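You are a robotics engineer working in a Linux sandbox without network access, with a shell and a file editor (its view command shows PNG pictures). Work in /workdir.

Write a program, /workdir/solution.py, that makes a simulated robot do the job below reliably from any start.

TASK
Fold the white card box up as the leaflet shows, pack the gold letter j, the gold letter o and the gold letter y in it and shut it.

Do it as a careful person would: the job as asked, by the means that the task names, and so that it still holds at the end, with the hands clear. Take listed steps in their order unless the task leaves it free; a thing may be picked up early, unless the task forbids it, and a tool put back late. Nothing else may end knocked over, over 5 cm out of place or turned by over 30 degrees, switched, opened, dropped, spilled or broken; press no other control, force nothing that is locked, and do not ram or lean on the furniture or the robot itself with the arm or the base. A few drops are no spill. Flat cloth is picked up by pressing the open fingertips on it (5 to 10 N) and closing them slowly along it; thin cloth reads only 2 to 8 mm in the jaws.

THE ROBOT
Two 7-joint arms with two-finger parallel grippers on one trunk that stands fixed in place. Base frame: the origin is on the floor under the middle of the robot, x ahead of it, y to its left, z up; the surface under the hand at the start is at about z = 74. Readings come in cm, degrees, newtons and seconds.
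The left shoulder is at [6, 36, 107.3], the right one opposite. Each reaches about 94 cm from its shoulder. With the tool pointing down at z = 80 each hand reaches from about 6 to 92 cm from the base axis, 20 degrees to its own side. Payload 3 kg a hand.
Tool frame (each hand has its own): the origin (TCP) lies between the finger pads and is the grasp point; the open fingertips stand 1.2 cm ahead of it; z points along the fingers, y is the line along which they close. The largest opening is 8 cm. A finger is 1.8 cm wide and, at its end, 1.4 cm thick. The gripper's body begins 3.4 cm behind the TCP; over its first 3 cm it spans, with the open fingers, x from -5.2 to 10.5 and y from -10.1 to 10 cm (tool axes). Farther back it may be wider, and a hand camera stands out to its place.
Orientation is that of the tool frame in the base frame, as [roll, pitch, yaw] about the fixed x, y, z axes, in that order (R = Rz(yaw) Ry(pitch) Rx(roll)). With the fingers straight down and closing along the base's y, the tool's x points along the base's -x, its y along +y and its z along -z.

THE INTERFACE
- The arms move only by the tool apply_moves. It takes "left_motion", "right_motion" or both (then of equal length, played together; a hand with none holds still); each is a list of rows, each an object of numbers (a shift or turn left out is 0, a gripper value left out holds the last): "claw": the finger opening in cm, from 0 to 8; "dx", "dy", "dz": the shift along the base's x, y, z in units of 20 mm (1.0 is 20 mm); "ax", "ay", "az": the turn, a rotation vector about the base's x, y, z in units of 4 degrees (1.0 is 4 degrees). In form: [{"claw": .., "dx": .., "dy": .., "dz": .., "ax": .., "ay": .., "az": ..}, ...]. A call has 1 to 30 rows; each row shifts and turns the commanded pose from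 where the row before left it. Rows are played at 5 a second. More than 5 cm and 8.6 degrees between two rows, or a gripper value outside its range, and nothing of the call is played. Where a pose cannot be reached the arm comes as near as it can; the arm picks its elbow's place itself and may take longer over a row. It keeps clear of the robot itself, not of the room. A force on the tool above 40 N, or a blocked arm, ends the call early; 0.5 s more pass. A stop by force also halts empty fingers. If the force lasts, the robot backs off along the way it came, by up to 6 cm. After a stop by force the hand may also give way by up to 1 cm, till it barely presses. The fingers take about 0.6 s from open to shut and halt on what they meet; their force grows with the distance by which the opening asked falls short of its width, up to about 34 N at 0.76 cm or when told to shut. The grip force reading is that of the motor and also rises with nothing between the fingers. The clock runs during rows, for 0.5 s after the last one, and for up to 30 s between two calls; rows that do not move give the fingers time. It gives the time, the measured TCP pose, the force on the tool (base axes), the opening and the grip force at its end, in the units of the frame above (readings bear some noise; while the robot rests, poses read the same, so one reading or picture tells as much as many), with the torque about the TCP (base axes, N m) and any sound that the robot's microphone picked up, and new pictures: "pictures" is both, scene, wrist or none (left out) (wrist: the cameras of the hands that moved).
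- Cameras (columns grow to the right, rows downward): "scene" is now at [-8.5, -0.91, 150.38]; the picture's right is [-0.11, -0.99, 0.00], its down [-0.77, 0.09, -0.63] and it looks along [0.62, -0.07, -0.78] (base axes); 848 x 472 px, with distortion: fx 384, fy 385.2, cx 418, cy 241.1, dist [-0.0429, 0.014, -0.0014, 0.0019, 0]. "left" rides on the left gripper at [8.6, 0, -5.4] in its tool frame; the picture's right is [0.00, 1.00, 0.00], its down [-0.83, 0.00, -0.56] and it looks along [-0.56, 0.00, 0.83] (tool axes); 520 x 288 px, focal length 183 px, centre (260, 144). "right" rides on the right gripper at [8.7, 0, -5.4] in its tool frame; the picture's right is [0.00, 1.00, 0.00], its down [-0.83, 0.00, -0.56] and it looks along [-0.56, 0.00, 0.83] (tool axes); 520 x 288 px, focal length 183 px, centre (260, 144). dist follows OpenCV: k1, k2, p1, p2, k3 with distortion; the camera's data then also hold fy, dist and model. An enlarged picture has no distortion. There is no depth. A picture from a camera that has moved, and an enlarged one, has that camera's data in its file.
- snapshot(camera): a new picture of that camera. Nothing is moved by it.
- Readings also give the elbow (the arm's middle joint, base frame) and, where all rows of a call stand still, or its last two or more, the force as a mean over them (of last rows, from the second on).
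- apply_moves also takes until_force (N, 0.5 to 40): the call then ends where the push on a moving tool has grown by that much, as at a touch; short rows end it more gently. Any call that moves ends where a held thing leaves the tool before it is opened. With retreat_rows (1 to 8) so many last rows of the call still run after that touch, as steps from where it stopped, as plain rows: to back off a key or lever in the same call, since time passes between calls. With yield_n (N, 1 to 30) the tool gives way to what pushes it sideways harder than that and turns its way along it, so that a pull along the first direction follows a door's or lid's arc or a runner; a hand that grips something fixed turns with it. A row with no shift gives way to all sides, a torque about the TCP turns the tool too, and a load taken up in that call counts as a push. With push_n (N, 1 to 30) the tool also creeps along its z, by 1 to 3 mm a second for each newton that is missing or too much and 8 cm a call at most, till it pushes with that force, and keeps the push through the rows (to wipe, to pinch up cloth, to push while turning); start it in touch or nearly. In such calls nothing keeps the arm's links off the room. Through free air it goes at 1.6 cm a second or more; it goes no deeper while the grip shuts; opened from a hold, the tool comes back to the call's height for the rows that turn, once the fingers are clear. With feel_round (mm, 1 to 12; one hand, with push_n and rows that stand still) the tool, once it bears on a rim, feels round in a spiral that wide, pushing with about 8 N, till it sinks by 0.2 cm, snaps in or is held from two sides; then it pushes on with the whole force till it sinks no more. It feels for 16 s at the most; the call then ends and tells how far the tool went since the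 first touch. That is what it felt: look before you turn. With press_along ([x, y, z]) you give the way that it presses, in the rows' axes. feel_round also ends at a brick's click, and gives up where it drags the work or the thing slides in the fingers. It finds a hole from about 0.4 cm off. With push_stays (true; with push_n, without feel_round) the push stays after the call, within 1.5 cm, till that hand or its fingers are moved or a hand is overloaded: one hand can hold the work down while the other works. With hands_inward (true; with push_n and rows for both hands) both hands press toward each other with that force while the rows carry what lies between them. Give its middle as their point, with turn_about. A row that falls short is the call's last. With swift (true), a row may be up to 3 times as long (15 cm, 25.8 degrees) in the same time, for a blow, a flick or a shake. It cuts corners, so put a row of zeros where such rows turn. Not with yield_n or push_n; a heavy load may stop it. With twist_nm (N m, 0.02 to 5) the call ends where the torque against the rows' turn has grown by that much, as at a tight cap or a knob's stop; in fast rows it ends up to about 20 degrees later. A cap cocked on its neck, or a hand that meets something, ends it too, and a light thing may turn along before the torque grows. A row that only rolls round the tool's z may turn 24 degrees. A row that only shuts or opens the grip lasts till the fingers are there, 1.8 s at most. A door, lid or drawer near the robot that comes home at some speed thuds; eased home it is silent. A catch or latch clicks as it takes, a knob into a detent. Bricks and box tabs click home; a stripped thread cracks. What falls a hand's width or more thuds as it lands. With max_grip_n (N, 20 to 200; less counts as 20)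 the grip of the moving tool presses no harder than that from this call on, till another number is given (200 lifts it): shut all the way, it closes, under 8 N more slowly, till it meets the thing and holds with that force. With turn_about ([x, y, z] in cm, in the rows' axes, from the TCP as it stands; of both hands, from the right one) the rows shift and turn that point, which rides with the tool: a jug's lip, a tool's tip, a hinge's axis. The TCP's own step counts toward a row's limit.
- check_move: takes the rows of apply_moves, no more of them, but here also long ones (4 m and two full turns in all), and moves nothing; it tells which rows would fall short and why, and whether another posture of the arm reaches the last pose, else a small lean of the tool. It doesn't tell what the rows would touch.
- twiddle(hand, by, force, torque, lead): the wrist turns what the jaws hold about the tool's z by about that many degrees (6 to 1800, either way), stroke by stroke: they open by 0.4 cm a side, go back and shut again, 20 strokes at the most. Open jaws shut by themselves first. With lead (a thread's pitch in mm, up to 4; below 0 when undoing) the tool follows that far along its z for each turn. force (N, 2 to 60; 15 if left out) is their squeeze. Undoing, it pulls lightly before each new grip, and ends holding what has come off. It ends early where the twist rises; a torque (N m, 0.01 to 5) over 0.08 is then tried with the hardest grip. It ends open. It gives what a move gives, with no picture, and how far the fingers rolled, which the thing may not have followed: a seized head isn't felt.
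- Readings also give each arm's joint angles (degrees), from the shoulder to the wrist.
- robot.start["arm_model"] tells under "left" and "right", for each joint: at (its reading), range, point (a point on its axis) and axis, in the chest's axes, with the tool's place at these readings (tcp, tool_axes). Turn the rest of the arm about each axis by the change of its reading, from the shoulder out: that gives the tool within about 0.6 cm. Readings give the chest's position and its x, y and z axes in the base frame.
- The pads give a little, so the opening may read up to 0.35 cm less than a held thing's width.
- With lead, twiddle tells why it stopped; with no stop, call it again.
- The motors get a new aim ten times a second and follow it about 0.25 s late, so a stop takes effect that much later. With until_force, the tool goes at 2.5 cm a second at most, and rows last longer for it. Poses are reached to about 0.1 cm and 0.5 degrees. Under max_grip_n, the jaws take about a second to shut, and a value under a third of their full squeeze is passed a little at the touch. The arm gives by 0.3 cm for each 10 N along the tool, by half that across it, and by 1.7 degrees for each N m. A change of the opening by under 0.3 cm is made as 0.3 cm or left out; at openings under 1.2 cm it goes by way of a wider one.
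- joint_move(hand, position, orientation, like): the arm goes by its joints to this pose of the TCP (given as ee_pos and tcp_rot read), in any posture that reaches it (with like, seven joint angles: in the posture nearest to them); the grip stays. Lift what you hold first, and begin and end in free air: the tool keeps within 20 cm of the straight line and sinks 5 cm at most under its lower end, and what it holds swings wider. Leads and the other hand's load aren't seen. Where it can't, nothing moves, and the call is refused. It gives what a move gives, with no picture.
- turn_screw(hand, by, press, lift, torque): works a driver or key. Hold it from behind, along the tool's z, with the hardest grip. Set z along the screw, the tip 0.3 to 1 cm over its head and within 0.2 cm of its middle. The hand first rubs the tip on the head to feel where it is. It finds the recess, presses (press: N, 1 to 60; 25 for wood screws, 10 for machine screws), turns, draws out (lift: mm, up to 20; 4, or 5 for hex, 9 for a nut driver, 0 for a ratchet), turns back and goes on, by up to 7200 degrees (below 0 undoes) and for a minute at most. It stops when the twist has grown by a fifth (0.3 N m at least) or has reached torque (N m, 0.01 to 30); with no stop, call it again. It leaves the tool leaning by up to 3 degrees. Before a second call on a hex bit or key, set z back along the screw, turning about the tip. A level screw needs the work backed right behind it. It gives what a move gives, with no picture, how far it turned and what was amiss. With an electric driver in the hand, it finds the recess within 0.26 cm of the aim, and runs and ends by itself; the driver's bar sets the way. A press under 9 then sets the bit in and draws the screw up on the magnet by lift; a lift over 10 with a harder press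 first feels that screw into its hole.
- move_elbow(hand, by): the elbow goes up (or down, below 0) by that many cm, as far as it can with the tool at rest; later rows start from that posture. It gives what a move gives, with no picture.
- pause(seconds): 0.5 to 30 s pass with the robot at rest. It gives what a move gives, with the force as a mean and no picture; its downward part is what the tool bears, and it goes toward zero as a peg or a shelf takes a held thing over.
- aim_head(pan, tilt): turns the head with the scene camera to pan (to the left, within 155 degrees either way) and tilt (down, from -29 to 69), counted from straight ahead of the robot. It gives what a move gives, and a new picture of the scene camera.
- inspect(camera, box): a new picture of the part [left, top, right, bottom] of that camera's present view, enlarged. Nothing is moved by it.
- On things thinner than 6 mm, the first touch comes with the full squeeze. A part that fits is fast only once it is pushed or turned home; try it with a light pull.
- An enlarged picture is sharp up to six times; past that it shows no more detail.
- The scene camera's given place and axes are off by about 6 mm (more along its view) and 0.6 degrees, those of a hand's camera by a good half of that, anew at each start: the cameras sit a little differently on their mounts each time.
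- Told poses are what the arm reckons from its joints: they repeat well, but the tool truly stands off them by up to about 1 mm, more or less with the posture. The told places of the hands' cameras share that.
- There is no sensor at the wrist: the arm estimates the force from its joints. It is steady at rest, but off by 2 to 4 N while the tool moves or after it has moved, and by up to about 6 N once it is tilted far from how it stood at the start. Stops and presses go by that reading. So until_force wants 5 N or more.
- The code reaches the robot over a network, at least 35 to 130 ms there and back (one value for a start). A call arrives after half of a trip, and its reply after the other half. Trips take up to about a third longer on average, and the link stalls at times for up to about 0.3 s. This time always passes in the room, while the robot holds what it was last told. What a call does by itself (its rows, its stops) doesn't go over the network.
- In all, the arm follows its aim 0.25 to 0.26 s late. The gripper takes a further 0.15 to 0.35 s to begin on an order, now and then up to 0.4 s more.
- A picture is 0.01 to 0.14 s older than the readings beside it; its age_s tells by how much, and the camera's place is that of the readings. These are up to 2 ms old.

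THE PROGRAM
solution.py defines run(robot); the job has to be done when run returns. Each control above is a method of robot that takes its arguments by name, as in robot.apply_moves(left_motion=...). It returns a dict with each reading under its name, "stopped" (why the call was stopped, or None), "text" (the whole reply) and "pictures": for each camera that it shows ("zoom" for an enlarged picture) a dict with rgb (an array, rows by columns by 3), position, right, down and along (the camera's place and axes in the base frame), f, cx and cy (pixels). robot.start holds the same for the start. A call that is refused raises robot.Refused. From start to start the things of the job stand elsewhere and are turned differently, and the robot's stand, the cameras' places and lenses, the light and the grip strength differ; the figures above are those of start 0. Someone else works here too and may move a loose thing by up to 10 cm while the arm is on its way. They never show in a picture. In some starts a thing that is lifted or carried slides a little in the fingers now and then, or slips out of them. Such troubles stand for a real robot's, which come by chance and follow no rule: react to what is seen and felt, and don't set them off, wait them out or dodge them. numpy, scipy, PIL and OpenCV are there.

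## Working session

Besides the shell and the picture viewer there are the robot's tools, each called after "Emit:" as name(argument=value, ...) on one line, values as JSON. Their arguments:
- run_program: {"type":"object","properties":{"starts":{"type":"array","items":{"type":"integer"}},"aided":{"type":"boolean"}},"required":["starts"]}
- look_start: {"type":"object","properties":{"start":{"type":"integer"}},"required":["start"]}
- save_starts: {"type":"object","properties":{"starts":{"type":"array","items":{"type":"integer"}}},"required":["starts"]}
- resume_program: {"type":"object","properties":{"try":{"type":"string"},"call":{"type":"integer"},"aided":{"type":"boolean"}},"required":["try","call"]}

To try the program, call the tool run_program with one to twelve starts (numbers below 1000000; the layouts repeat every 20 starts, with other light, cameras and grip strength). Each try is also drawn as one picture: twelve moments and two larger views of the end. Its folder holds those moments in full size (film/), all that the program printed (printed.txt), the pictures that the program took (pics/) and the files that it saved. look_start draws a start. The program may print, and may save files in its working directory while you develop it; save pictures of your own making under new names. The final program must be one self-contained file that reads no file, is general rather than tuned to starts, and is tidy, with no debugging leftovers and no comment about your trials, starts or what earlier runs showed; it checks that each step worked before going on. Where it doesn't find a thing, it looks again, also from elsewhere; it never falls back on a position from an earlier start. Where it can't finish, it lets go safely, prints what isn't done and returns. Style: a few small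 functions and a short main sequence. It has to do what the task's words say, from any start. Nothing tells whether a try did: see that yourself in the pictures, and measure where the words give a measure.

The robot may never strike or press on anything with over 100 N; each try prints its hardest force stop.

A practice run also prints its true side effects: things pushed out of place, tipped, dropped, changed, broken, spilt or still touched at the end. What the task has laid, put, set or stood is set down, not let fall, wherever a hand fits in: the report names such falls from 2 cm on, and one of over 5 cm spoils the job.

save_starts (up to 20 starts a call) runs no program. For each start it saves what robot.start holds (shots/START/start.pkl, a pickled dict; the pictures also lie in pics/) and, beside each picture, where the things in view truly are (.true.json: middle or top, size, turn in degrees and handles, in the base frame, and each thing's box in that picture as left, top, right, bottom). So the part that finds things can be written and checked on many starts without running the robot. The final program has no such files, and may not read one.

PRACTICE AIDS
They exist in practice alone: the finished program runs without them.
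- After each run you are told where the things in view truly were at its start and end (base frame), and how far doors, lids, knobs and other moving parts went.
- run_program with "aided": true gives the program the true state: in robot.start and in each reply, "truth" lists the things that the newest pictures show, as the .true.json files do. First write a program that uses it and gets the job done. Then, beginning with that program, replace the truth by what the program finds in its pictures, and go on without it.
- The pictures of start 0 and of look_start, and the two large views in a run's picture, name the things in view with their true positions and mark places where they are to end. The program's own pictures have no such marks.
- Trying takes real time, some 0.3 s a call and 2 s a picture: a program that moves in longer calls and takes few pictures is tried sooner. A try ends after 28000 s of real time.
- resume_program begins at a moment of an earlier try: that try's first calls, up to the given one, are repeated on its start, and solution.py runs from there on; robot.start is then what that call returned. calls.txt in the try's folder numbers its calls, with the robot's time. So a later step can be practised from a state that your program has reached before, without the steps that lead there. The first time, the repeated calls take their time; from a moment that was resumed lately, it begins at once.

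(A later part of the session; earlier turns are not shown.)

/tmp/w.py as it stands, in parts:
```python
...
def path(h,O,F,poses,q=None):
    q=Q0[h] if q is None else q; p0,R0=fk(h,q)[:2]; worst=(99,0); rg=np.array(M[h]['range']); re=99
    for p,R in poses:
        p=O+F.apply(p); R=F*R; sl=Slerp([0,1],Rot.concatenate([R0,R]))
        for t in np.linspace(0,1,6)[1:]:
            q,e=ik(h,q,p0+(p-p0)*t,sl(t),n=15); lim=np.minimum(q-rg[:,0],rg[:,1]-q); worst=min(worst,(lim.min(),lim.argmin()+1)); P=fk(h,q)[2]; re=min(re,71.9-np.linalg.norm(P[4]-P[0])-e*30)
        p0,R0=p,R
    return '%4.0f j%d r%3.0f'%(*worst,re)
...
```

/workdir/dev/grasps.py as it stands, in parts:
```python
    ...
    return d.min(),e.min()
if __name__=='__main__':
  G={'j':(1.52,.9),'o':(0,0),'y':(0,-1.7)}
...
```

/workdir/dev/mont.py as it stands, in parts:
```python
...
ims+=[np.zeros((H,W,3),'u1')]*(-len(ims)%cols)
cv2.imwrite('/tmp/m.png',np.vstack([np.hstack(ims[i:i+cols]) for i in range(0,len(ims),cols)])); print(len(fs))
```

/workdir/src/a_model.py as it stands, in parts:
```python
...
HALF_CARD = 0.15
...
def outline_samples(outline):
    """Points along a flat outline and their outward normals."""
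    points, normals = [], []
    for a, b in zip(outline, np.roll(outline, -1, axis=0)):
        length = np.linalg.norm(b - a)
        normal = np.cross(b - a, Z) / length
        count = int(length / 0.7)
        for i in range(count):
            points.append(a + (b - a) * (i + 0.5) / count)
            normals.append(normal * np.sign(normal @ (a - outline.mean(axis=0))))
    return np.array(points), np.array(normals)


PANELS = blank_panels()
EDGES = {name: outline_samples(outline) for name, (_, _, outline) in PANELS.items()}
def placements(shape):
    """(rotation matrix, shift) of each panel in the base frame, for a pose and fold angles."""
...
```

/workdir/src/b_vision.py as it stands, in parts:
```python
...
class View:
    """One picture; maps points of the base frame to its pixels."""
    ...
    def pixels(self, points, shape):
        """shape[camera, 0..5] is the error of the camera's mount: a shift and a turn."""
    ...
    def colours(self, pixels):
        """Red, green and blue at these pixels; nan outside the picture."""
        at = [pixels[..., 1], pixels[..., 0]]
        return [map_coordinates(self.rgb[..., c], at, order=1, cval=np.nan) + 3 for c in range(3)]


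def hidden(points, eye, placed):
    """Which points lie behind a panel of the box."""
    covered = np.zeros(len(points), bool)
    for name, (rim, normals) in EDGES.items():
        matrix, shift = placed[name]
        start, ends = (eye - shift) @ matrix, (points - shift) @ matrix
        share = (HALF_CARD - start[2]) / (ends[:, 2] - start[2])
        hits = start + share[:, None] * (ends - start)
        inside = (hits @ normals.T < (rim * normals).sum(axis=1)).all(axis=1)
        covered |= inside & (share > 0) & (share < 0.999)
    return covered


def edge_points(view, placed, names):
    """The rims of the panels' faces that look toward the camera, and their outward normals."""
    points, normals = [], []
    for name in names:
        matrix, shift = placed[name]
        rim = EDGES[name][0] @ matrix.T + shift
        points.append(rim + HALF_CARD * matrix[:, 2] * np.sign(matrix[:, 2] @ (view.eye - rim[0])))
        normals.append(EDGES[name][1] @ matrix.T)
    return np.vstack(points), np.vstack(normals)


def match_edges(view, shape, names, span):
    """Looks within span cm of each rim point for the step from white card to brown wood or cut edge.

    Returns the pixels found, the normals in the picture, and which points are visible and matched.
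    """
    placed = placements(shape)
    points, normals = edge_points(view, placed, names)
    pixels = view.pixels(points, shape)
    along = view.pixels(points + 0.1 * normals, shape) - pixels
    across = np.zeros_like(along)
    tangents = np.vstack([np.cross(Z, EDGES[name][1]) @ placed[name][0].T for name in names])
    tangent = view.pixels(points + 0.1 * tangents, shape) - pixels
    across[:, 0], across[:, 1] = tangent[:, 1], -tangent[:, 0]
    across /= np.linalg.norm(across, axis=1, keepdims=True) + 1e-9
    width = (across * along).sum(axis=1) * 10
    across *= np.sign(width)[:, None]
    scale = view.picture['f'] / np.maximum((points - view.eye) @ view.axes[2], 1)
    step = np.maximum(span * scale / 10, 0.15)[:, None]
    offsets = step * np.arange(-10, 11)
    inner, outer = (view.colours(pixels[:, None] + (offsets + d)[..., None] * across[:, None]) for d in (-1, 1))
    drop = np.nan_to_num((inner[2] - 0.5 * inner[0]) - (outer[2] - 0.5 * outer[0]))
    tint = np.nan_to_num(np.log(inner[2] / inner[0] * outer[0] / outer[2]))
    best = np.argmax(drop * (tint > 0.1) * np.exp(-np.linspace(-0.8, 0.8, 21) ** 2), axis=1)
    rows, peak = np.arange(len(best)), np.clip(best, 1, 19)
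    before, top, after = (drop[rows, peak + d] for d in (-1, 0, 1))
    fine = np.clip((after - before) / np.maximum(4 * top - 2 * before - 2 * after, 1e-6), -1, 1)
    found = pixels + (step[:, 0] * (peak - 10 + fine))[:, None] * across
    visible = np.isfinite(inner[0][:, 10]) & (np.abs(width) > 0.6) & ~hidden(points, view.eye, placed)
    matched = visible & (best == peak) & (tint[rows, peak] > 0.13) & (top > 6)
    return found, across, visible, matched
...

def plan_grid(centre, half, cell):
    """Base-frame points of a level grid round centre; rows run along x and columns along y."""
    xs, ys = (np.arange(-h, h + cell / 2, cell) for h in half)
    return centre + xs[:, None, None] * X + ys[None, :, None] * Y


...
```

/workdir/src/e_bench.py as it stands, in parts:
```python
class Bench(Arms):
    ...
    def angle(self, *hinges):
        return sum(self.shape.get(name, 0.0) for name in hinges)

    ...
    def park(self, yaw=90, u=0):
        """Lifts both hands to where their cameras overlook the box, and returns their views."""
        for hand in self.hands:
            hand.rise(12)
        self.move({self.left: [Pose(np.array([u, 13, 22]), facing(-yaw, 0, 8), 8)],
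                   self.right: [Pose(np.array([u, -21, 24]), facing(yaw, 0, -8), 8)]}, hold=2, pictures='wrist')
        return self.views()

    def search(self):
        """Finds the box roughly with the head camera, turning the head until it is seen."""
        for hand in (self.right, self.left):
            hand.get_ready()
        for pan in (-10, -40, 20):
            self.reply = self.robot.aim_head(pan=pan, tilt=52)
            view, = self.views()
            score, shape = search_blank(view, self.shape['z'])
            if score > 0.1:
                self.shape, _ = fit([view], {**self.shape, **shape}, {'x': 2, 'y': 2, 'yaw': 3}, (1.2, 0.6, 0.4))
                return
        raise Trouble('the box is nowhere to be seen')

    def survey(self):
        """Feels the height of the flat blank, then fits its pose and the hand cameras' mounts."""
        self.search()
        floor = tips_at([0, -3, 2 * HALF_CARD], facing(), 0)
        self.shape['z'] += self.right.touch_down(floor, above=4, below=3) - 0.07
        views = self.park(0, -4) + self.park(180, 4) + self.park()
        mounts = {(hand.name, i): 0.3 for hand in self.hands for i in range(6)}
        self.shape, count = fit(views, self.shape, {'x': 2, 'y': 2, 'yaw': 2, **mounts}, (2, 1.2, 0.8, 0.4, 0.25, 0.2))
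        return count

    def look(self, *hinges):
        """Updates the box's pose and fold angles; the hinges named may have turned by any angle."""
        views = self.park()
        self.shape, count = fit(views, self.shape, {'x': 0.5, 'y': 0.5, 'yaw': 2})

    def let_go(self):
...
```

View /workdir/runs/060_start0/film.png

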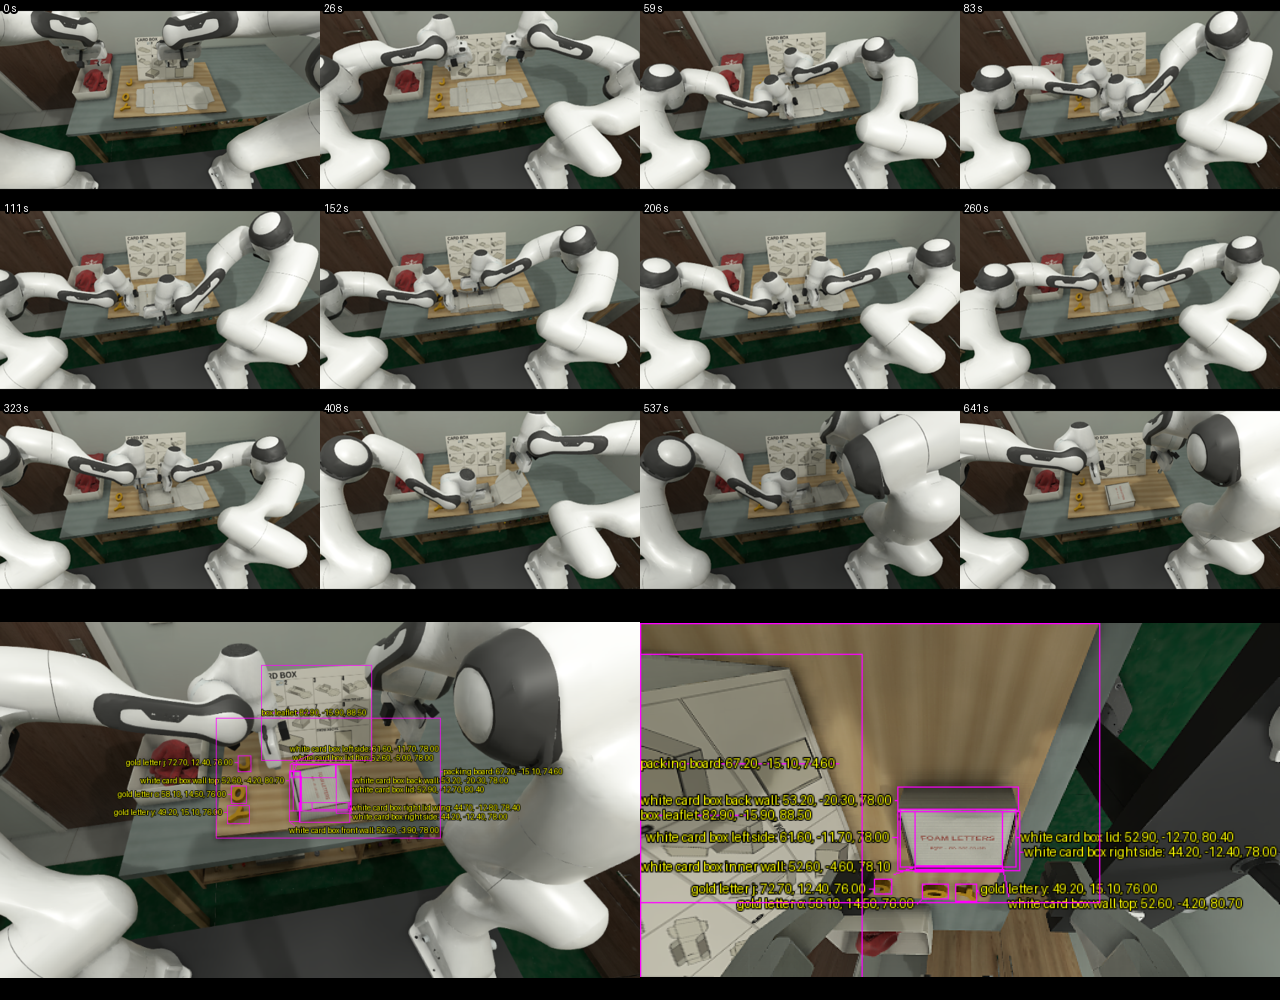

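```bash
cd /workdir; cat > dev/vis.py <<'E'
import pickle,glob,sys,time,json
exec(''.join(open(f).read() for f in sorted(glob.glob('/workdir/src/*.py'))))
def short(k): return k if isinstance(k, str) else k[0][0] + ('F' if k[1] > 0 else 'N') + ('' if len(k) < 3 else 'f' if k[2] > 0 else 'b')
def load(run,n):
    d=pickle.load(open(glob.glob(f'/workdir/runs/{run}*/look{n:02d}.pkl')[0],'rb')); d['views']=[View(*v) for v in d['views']]; return d
def overlay(view,shape,k=3,half=(24,24),span=.25,mid=(0,-7,2)):
    im=cv2.resize(view.picture['rgb'][...,::-1],None,fx=k,fy=k,interpolation=cv2.INTER_CUBIC)
    px=view.pixels(edge_points(view,placements(shape),PANELS)[0],shape); found,across,vis,ok=match_edges(view,shape,PANELS,span)
    for p,f,v,o in zip(px,found,vis,ok):
        if v: cv2.circle(im,tuple(np.round((p+.5)*k-.5).astype(int)),1,(0,200,0) if o else (0,0,255),-1)
    x0=int(np.clip(np.median(px[:,0])-110,0,300)); y0=int(np.clip(px[:,1].min()-8,0,88))
    return im[y0*k:(y0+200)*k,x0*k:(x0+220)*k]
if __name__=='__main__':
    ims=[]
    for n in sys.argv[3:]:
        d=load(sys.argv[1],int(n)); sh={**d['shape'],**d['true']} if sys.argv[2]=='t' else d['shape']
        ims.append(np.vstack([overlay(v,sh,2) for v in d['views'][-2:]]))
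    cv2.imwrite('/tmp/m.png',np.hstack(ims))
E
python3 dev/vis.py 060 t 2 6 11 13
```

```text
(no output)
```

View /tmp/m.png

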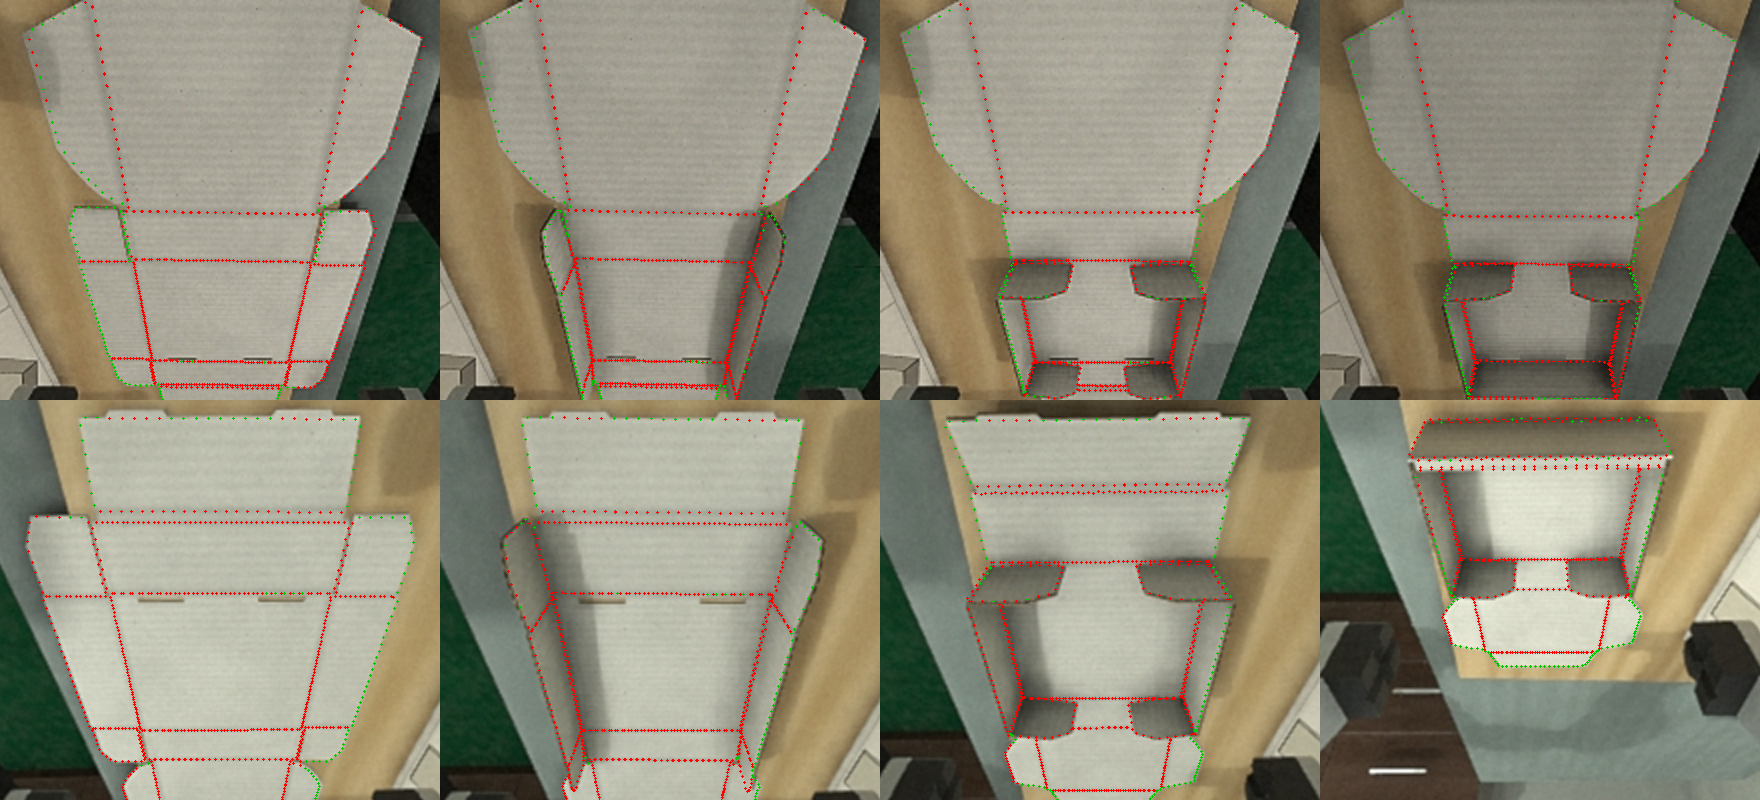

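```bash
cd /workdir; python3 - <<'E'
p='/workdir/src/b_vision.py'; s=open(p).read()
a=s.index('def edge_points'); b=s.index('def plan_grid')
new='''def edge_points(view, placed, names):
    """The rims of the panels' faces that look toward the camera, their tangents and outward normals."""
    points, tangents, normals = [], [], []
    for name in names:
        matrix, shift = placed[name]
        rim = EDGES[name][0] @ matrix.T + shift
        points.append(rim + HALF_CARD * matrix[:, 2] * np.sign(matrix[:, 2] @ (view.eye - rim[0])))
        normals.append(EDGES[name][1] @ matrix.T)
        tangents.append(np.cross(matrix[:, 2], normals[-1]))
    return np.vstack(points), np.vstack(tangents), np.vstack(normals)


def match_edges(view, shape, names, span):
    """Looks for a step in brightness or tint within span cm of each rim point.

    Returns the pixels found, the rim's normals in the picture, which points are visible, and which matched.
    """
    placed = placements(shape)
    points, tangents, normals = edge_points(view, placed, names)
    pixels, along, outward = (view.pixels(points + 0.1 * d, shape) for d in (0, tangents, normals))
    across = (along - pixels)[:, ::-1] * [1, -1]
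    across /= np.linalg.norm(across, axis=1, keepdims=True) + 1e-9
    across *= np.sign((across * (outward - pixels)).sum(axis=1))[:, None]
    step = span / 10 * view.picture['f'] / np.maximum((points - view.eye) @ view.axes[2], 1)
    offsets = np.maximum(step, 0.15)[:, None] * np.arange(-10, 11)
    inner, outer = (view.colours(pixels[:, None] + (offsets + d)[..., None] * across[:, None]) for d in (-1, 1))
    red, _, blue = np.nan_to_num((inner - outer) / np.maximum(inner, outer))
    strength = np.hypot(blue * np.where(blue > 0, 1, RISE), blue - red)
    best = np.argmax(strength * np.exp(-np.linspace(-0.8, 0.8, 21) ** 2), axis=1)
    rows, peak = np.arange(len(best)), np.clip(best, 1, 19)
    before, top, after = (strength[rows, peak + d] for d in (-1, 0, 1))
    fine = np.clip((after - before) / np.maximum(4 * top - 2 * before - 2 * after, 1e-6), -3, 3)
    found = pixels + (offsets[rows, peak] + fine * offsets[:, 11])[:, None] * across
    visible = np.isfinite(inner[0, :, 10]) & ~hidden(points, view.eye, placed)
    return found, across, visible, visible & (np.abs(peak - 10 + fine) < 9.5) & (top > EDGE)


def agreement(views, shape, names=PANELS, span=0.25):
    """How many rim points of these panels lie on an edge in the pictures, and how many are visible."""
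    matches = [match_edges(view, shape, names, span) for view in views]
    return sum(matched.sum() for *_, matched in matches), sum(visible.sum() for *_, visible, _ in matches)


def scan(views, shape, hinge, names):
    """The shape with one hinge at the angle at which the panels named agree best with the pictures."""
    def score(angle):
        matched, visible = agreement(views, {**shape, hinge: angle}, names)
        return matched - 0.3 * visible

    return {**shape, hinge: max(np.arange(-12.0, 121, 3), key=score)}


def fit(views, shape, spreads, spans=(0.8, 0.4, 0.25, 0.2)):
    """Adjusts the entries of shape that spreads names, each within its spread, to the edges seen."""
    keys = list(spreads)
    sigma = np.array([spreads[k] for k in keys])
    values = start = np.array([shape.get(k, 0.0) for k in keys])

    def shaped(values):
        return {**shape, **dict(zip(keys, values))}

    def misses(values, matches):
        trial = shaped(values)
        placed = placements(trial)
        pixels = [view.pixels(edge_points(view, placed, PANELS)[0], trial) for view in views]
        return np.concatenate([((p - found) * across).sum(axis=1)[matched]
                               for p, (found, across, _, matched) in zip(pixels, matches)])

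    for span in spans:
        matches = [match_edges(view, shaped(values), PANELS, span) for view in views]
        miss = misses(values, matches)
        slopes = np.stack([(misses(values + 0.01 * d, matches) - miss) / 0.01 for d in np.diag(sigma)], axis=1)
        change = np.zeros(len(keys))
        for tolerance in np.geomspace(1 + 3 * span, 0.7, 8):
            weights = 1 / (1 + ((miss + slopes @ change) / tolerance) ** 2) ** 2
            change = -np.linalg.solve(slopes.T * weights @ slopes + np.eye(len(keys)),
                                      slopes.T * weights @ miss + (values - start) / sigma)
        values = values + change * sigma
    return shaped(values)


def track(views, shape, hinges):
    """The box's shape after a step that has nudged it, and has turned these hinges by any angle."""
    pose = {'x': 0.5, 'y': 0.5, 'yaw': 2}
    shape = fit(views, shape, pose, (1.2, 0.8, 0.4))
    for hinge in hinges:
        shape = scan(views, shape, hinge, [hinge])
    return fit(views, shape, {**pose, **{name: 3 for name in PANELS if name != 'floor'}})


RISE, EDGE = 0.6, 0.12
'''
s=s[:a]+new+s[b:]
s=s.replace("return [map_coordinates(self.rgb[..., c], at, order=1, cval=np.nan) + 3 for c in range(3)]","return np.array([map_coordinates(self.rgb[..., c], at, order=1, cval=np.nan) + 3 for c in range(3)])")
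open(p,'w').write(s)
p='/workdir/src/e_bench.py'; s=open(p).read()
s=s.replace("self.shape, _ = fit(","self.shape = fit(").replace("self.shape, count = fit(views, self.shape, {'x': 2","self.shape = fit(views, self.shape, {'x': 2").replace("        return count\n","        return agreement(views, self.shape)\n")
s=s.replace("""        views = self.park()
        self.shape, count = fit(views, self.shape, {'x': 0.5, 'y': 0.5, 'yaw': 2})
""","""        self.shape = track(self.park(), self.shape, hinges)
""")
open(p,'w').write(s)
E
cat > dev/ev.py <<'E'
# replays the looks of runs without truth: ev.py RUNPREFIX...
from vis import *
import os
def replay(folder,quiet=False):
    shape=None; out=[]
    for f in sorted(glob.glob(folder+'/look*.pkl')):
        d=pickle.load(open(f,'rb')); V=[View(*v) for v in d['views']]; T=d['true']; t=time.time()
        if len(V)>3:
            mounts={(h,i):.3 for h in('left','right') for i in range(6)}
            shape=fit(V,{k:v for k,v in d['prior'].items() if k not in mounts},{'x':2,'y':2,'yaw':2,**mounts},(2,1.2,.8,.4,.25,.2))
            if not quiet: print('  mounts',np.round([shape[k] for k in mounts],2))
        else:
            if shape is None: shape=d['prior']
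            shape=track(V,{**shape,**{k:d['prior'][k] for k in('x','y','yaw')}},list(d['hinges']))
        m,n=agreement(V,shape); T=T or d['shape']
        e=[shape[k]-T[k] for k in('x','y','yaw')]
        print(f[-6:-4],d['tag'][:16].ljust(16),'%5.2f %5.2f %4.1f'%tuple(e),'%d/%d=%.2f'%(m,n,m/n),*[f'{short(k)}:{shape.get(k,0):.0f}/{T.get(k,0):.0f}' for k in PANELS if k in d['hinges'] or abs(shape.get(k,0)-T.get(k,0))>5],'%.1fs'%(time.time()-t))
if __name__=='__main__':
    for r in sys.argv[1:]:
        for folder in sorted(glob.glob(f'/workdir/runs/{r}*')): print(folder[14:]); replay(folder)
E
cd dev; python3 ev.py 060; python3 vis.py 060 t 14 16 19 21
```

```text
060_start0
  mounts [-0.05  0.15  0.27  0.1   0.34  0.09  0.04  0.1  -0.09 -0.07  0.22 -0.56]
01 survey z75.22 n1  0.10  0.04  0.4 1692/4608=0.37 1.2s
02 look              0.09  0.10  0.6 568/1485=0.38 0.4s
03 lift_side         0.11  0.12  0.7 569/1485=0.38 sF:31/26 0.6s
04 lift_side         0.09  0.10 -0.2 517/1407=0.37 sN:107/27 0.6s
05 stand_side        0.08  0.07 -0.2 616/1480=0.42 sN:85/84 0.6s
06 stand_side        0.20 -0.00  0.3 630/1475=0.43 sF:86/85 0.6s
07 fold_ear          0.18 -0.17 -0.0 619/1419=0.44 eNf:84/87 0.6s
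08 fold_ear          0.11  0.11 -0.1 646/1387=0.47 eNb:88/88 0.6s
09 fold_ear          0.17  0.10  0.5 662/1341=0.49 eFf:89/87 0.6s
10 fold_ear          0.11  0.08  0.4 714/1297=0.55 eFb:86/87 0.5s
11 lift_inner_wall   0.18 -0.08  0.0 705/1267=0.56 front:90/0 rim:-10/28 inner:7/5 0.9s
12 raise_front_wall  0.14 -0.14  0.5 740/1197=0.62 front:63/45 rim:87/32 inner:105/3 0.9s
13 lock_front_wall   0.07 -0.07  0.3 819/1261=0.65 front:88/90 rim:86/79 inner:102/100 eNf:84/90 0.9s
14 raise_lid         0.18  0.14  0.3 382/674=0.57 rim:86/80 back:96/36 lid:83/5 flap:-4/1 eNf:84/90 0.8s
15 fold_wing         0.17  0.16  0.4 531/758=0.70 rim:86/79 back:94/37 lid:84/4 flap:-12/1 wF:66/54 eNf:83/90 0.6s
16 fold_wing         0.08  0.01  0.1 540/713=0.76 rim:85/80 back:96/37 lid:83/5 flap:-15/1 wF:66/54 wN:61/54 eNf:84/90 0.5s
17 fold_flap         0.01 -0.00 -0.3 547/711=0.77 back:96/37 lid:82/5 flap:-15/64 wF:66/54 wN:62/54 eNf:84/90 0.5s
18 crease_wing      -0.01  0.06  0.1 565/741=0.76 back:96/-0 lid:83/2 flap:-16/63 wF:66/87 wN:62/54 eNf:84/90 0.6s
19 crease_wing       0.06 -0.12  0.5 508/669=0.76 back:97/-0 lid:82/2 flap:-15/63 wF:66/87 wN:64/86 0.6s
20 raise_folded_lid  0.11  0.01  0.9 571/753=0.76 back:91/28 lid:87/5 flap:-12/61 wF:66/87 wN:64/86 0.9s
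21 shut_lid          0.07 -0.05  0.5 754/847=0.89 inner:101/96 back:87/88 lid:95/94 flap:-14/86 wF:68/88 wN:65/88 0.9s
```

View /tmp/m.png

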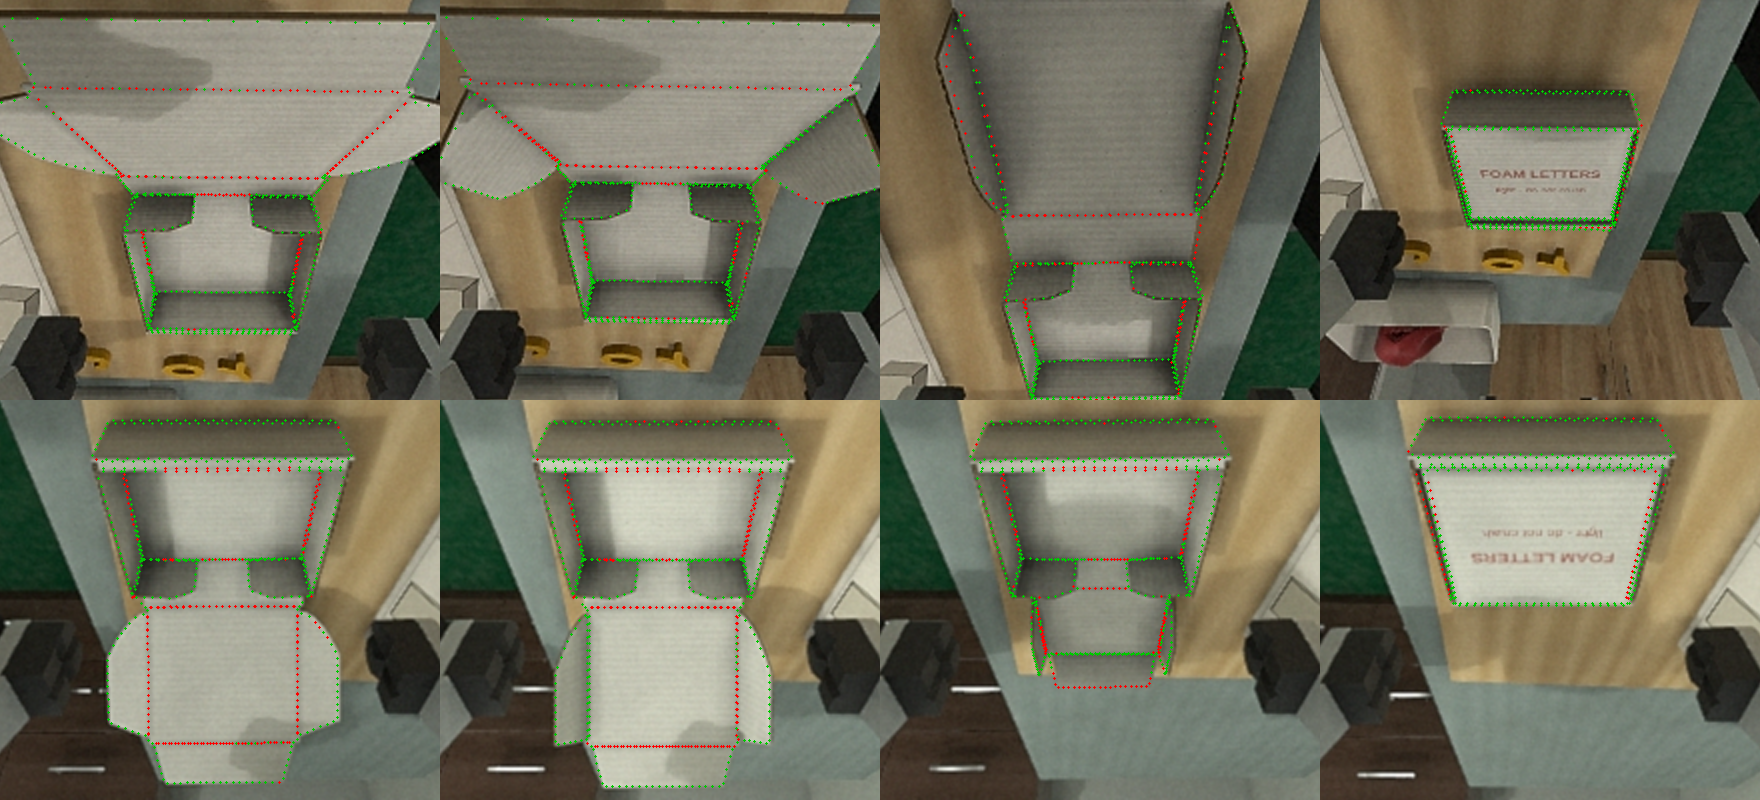

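```bash
cd /workdir/dev; cat > /tmp/c.py <<'E'
import sys; sys.path.insert(0,'/workdir/dev')
from vis import *
ims=[]
for n in (4,12,16,19):
    d=load('060',n); sh={**d['shape'],**d['true']}; col=[]
    for v in d['views']:
        L=np.log(cv2.blur(v.rgb,(3,3))+3); T=L[...,[0,2]]-L[...,1:2]
        m=np.zeros(T.shape[:2],'u1'); P=placements(sh)['floor']; cv2.fillConvexPoly(m,np.round(v.pixels(PANELS['floor'][2]@P[0].T+P[1],sh)).astype('i4'),1)
        w=np.median(T[m>0],axis=0); D=np.linalg.norm(T-w,axis=2); print(w)
        col.append(cv2.applyColorMap(np.clip(D/.2*255,0,255).astype('u1'),cv2.COLORMAP_JET)[:,60:460])
    ims.append(np.vstack(col))
cv2.imwrite('/tmp/m.png',np.hstack(ims))
E
python3 /tmp/c.py
```

```text
[ 0.02026486 -0.08250666]
[-0.00901604 -0.08724833]
[ 0.02318573 -0.08848906]
[-0.00633717 -0.09026194]
[ 0.02366972 -0.09163046]
[-0.00513268 -0.09350252]
[ 0.02033949 -0.10182095]
[-0.00700164 -0.10577726]
```

View /tmp/m.png

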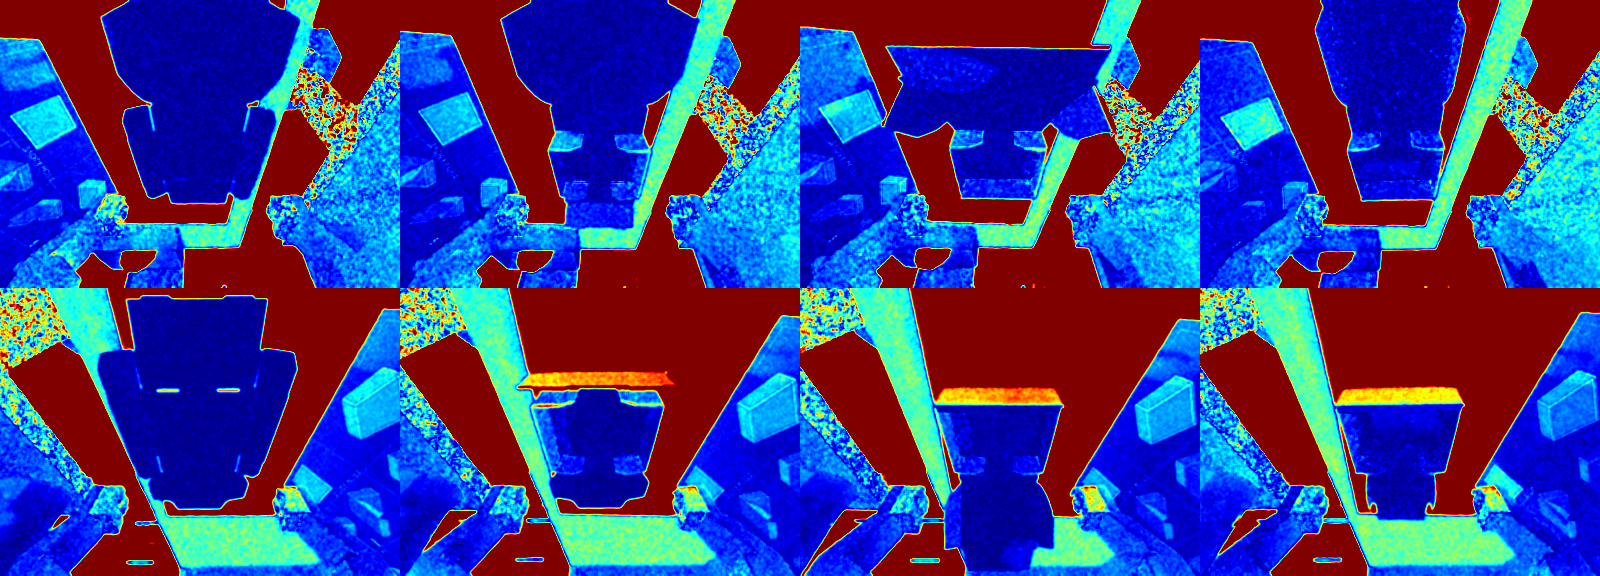

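```bash
cd /workdir; python3 - <<'E'
p='/workdir/src/b_vision.py'; s=open(p).read()
a=s.index('def edge_points'); b=s.index('def plan_grid')
new='''def rims(view, placed):
    """Points on the rims of the faces that look toward the camera, with tangents and outward normals."""
    points, tangents, normals = [], [], []
    for name, (rim, tangent, normal) in EDGES.items():
        matrix, shift = placed[name]
        rim = rim @ matrix.T + shift
        points.append(rim + HALF_CARD * matrix[:, 2] * np.sign(matrix[:, 2] @ (view.eye - rim[0])))
        tangents.append(tangent @ matrix.T)
        normals.append(normal @ matrix.T)
    return np.vstack(points), np.vstack(tangents), np.vstack(normals)


def match_edges(view, shape, span, samples=8):
    """Looks for a step in brightness or tint within span cm of each rim point.

    Returns the pixels found, the rims' normals in the picture, which points are visible and which matched.
    """
    placed = placements(shape)
    points, tangents, normals = rims(view, placed)
    pixels, along, outward = view.pixels(np.array([points, points + 0.1 * tangents, points + 0.1 * normals]), shape)
    across = (along - pixels)[:, ::-1] * [1, -1]
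    across /= np.linalg.norm(across, axis=1, keepdims=True) + 1e-9
    across *= np.sign((across * (outward - pixels)).sum(axis=1))[:, None]
    reach = np.maximum(span * view.picture['f'] / np.maximum((points - view.eye) @ view.axes[2], 1), 1.5)
    shares = np.linspace(-1, 1, 2 * samples + 1)
    spots = pixels[:, None] + (reach[:, None] * across)[:, None] * shares[:, None]
    inner, outer = view.colours(spots - across[:, None]), view.colours(spots + across[:, None])
    red, _, blue = np.nan_to_num((inner - outer) / np.maximum(inner, outer))
    strength = np.hypot(np.maximum(blue, -RISE * blue), blue - red)
    rows, peak = np.arange(len(points)), np.argmax((strength * np.exp(-0.6 * shares ** 2))[:, 1:-1], axis=1) + 1
    before, top, after = (strength[rows, peak + d] for d in (-1, 0, 1))
    share = shares[peak] + (after - before) / np.maximum(4 * top - 2 * before - 2 * after, 1e-6) / samples
    visible = np.isfinite(inner[0, :, samples]) & ~hidden(points, view.eye, placed)
    return pixels + (share * reach)[:, None] * across, across, visible, visible & (np.abs(share) < 1) & (top > EDGE)


def agreement(views, shape):
    """How much of the pictures' edges a shape explains, less a share of the rims that find no edge."""
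    score = 0
    for view in views:
        found, _, visible, matched = match_edges(view, shape, 0.35, samples=2)
        score += len(np.unique(found[matched] // CELL @ [1, 1000])) - MISS * (visible & ~matched).sum()
    return score


def fit(views, shape, spreads, spans):
    """Adjusts the entries of shape that spreads names, each within its spread, to the edges seen."""
    keys = list(spreads)
    sigma = np.array([spreads[k] for k in keys])
    values = start = np.array([shape.get(k, 0.0) for k in keys])

    def shaped(values):
        return {**shape, **dict(zip(keys, values))}

    def misses(values, matches):
        trial = shaped(values)
        placed = placements(trial)
        pixels = [view.pixels(rims(view, placed)[0], trial) for view in views]
        return np.concatenate([((p - found) * across).sum(axis=1)[matched]
                               for p, (found, across, _, matched) in zip(pixels, matches)])

    for span in spans:
        matches = [match_edges(view, shaped(values), span) for view in views]
        miss = misses(values, matches)
        slopes = np.stack([(misses(values + 0.01 * d, matches) - miss) / 0.01 for d in np.diag(sigma)], axis=1)
        change = np.zeros(len(keys))
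        for tolerance in np.geomspace(1 + 3 * span, 0.7, 8):
            weights = 1 / (1 + ((miss + slopes @ change) / tolerance) ** 2) ** 2
            change = -np.linalg.solve(slopes.T * weights @ slopes + np.eye(len(keys)),
                                      slopes.T * weights @ miss + (values - start) / sigma)
        values = values + change * sigma
    return shaped(values)


def track(views, shape, folds):
    """The box's shape after a step that nudged it and was to bring some hinges to the angles in folds."""
    def best(changes):
        return max(({**shape, **change} for change in changes), key=lambda trial: agreement(views, trial))

    pose = {'x': 0.5, 'y': 0.5, 'yaw': 2}
    shape = fit(views, shape, pose, (1.2, 0.8, 0.4))
    if folds:
        shares = np.linspace(0, 105 / max(folds.values()), 71 if 'lid' in folds else 27)
        shape = best({name: share * angle for name, angle in folds.items()} for share in shares)
    if len(folds) > 1:
        for name in folds:
            shape = best({name: shape[name] + change} for change in range(-20, 21, 4))
    return fit(views, shape, {**pose, **{name: 3 for name in PANELS if name != 'floor'}}, (0.6, 0.4, 0.25, 0.2))


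RISE, EDGE, CELL, MISS = 0.6, 0.12, 4, 0.15
'''
s=s[:a]+new+s[b:]
s=s.replace("for name, (rim, normals) in EDGES.items():","for name, (rim, _, normals) in EDGES.items():")
open(p,'w').write(s)
p='/workdir/src/a_model.py'; s=open(p).read()
s=s.replace('"""Points along a flat outline and their outward normals."""','"""Points along a flat outline, with their tangents and outward normals."""').replace("return np.array(points), np.array(normals)","return np.array(points), np.cross(Z, normals), np.array(normals)")
open(p,'w').write(s)
p='/workdir/dev/vis.py'; s=open(p).read()
s=s.replace("edge_points(view,placements(shape),PANELS)","rims(view,placements(shape))").replace("match_edges(view,shape,PANELS,span)","match_edges(view,shape,span)")
open(p,'w').write(s)
p='/workdir/dev/ev.py'; s=open(p).read()
s=s.replace("list(d['hinges']))","d['hinges'] if isinstance(d['hinges'],dict) else dict(zip(d['hinges'],EXP.get(d['tag'],[90]))))").replace("m,n=agreement(V,shape)","m=agreement(V,shape)").replace("'%d/%d=%.2f'%(m,n,m/n)","'%d'%m")
s=s.replace("def replay","EXP=dict(lift_inner_wall=(0,28,5),raise_front_wall=(45,32,3),lock_front_wall=(90,80,100),raise_lid=(35,5),raise_folded_lid=(28,5),shut_lid=(88,94))\ndef replay")
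open(p,'w').write(s)
E
cd dev; python3 ev.py 060
```

```text
060_start0
  mounts [-0.04  0.14  0.26  0.08  0.34  0.09  0.05  0.09 -0.1  -0.09  0.2  -0.55]
01 survey z75.22 n1  0.11  0.04  0.4 847 0.8s
02 look              0.09  0.10  0.6 250 0.3s
03 lift_side         0.11  0.13  0.7 227 sF:28/26 0.6s
04 lift_side         0.12  0.09 -0.2 242 sN:28/27 0.6s
05 stand_side        0.09  0.08 -0.2 251 sN:85/84 0.6s
06 stand_side        0.20 -0.01  0.3 260 sF:86/85 0.6s
07 fold_ear          0.18 -0.17 -0.0 257 eNf:84/87 0.6s
08 fold_ear          0.13  0.07 -0.1 270 eNb:89/88 0.6s
09 fold_ear          0.19  0.09  0.5 293 eFf:91/87 0.6s
10 fold_ear          0.12  0.07  0.4 337 eFb:87/87 0.6s
11 lift_inner_wall   0.14 -0.10  0.1 347 front:2/0 rim:24/28 inner:5/5 1.0s
12 raise_front_wall  0.12 -0.13  0.5 383 front:43/45 rim:27/32 inner:-4/3 1.0s
13 lock_front_wall   0.08 -0.07  0.3 336 front:88/90 rim:73/79 inner:98/100 1.0s
14 raise_lid         0.06 -0.03  0.2 385 rim:72/80 back:36/36 lid:4/5 eNf:84/90 1.2s
15 fold_wing         0.07 -0.01  0.4 402 rim:70/79 wF:53/54 eNf:84/90 0.4s
16 fold_wing         0.04 -0.05  0.1 431 rim:69/80 wN:52/54 eNf:84/90 0.4s
17 fold_flap         0.11  0.06  0.1 274 rim:67/80 flap:32/64 eNf:84/90 0.4s
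18 crease_wing       0.10  0.05  0.3 266 rim:66/80 inner:104/99 back:37/-0 flap:32/63 wF:94/87 eNf:84/90 0.4s
19 crease_wing       0.17  0.00  0.7 269 rim:64/80 inner:105/99 back:36/-0 flap:32/63 wF:94/87 wN:30/86 0.4s
20 raise_folded_lid  0.11 -0.01  0.6 420 rim:62/81 inner:105/98 back:26/28 lid:7/5 flap:33/61 wN:27/86 0.8s
21 shut_lid          0.08 -0.04  0.6 240 rim:58/83 inner:105/96 back:87/88 lid:95/94 flap:33/86 wN:27/88 0.9s
```

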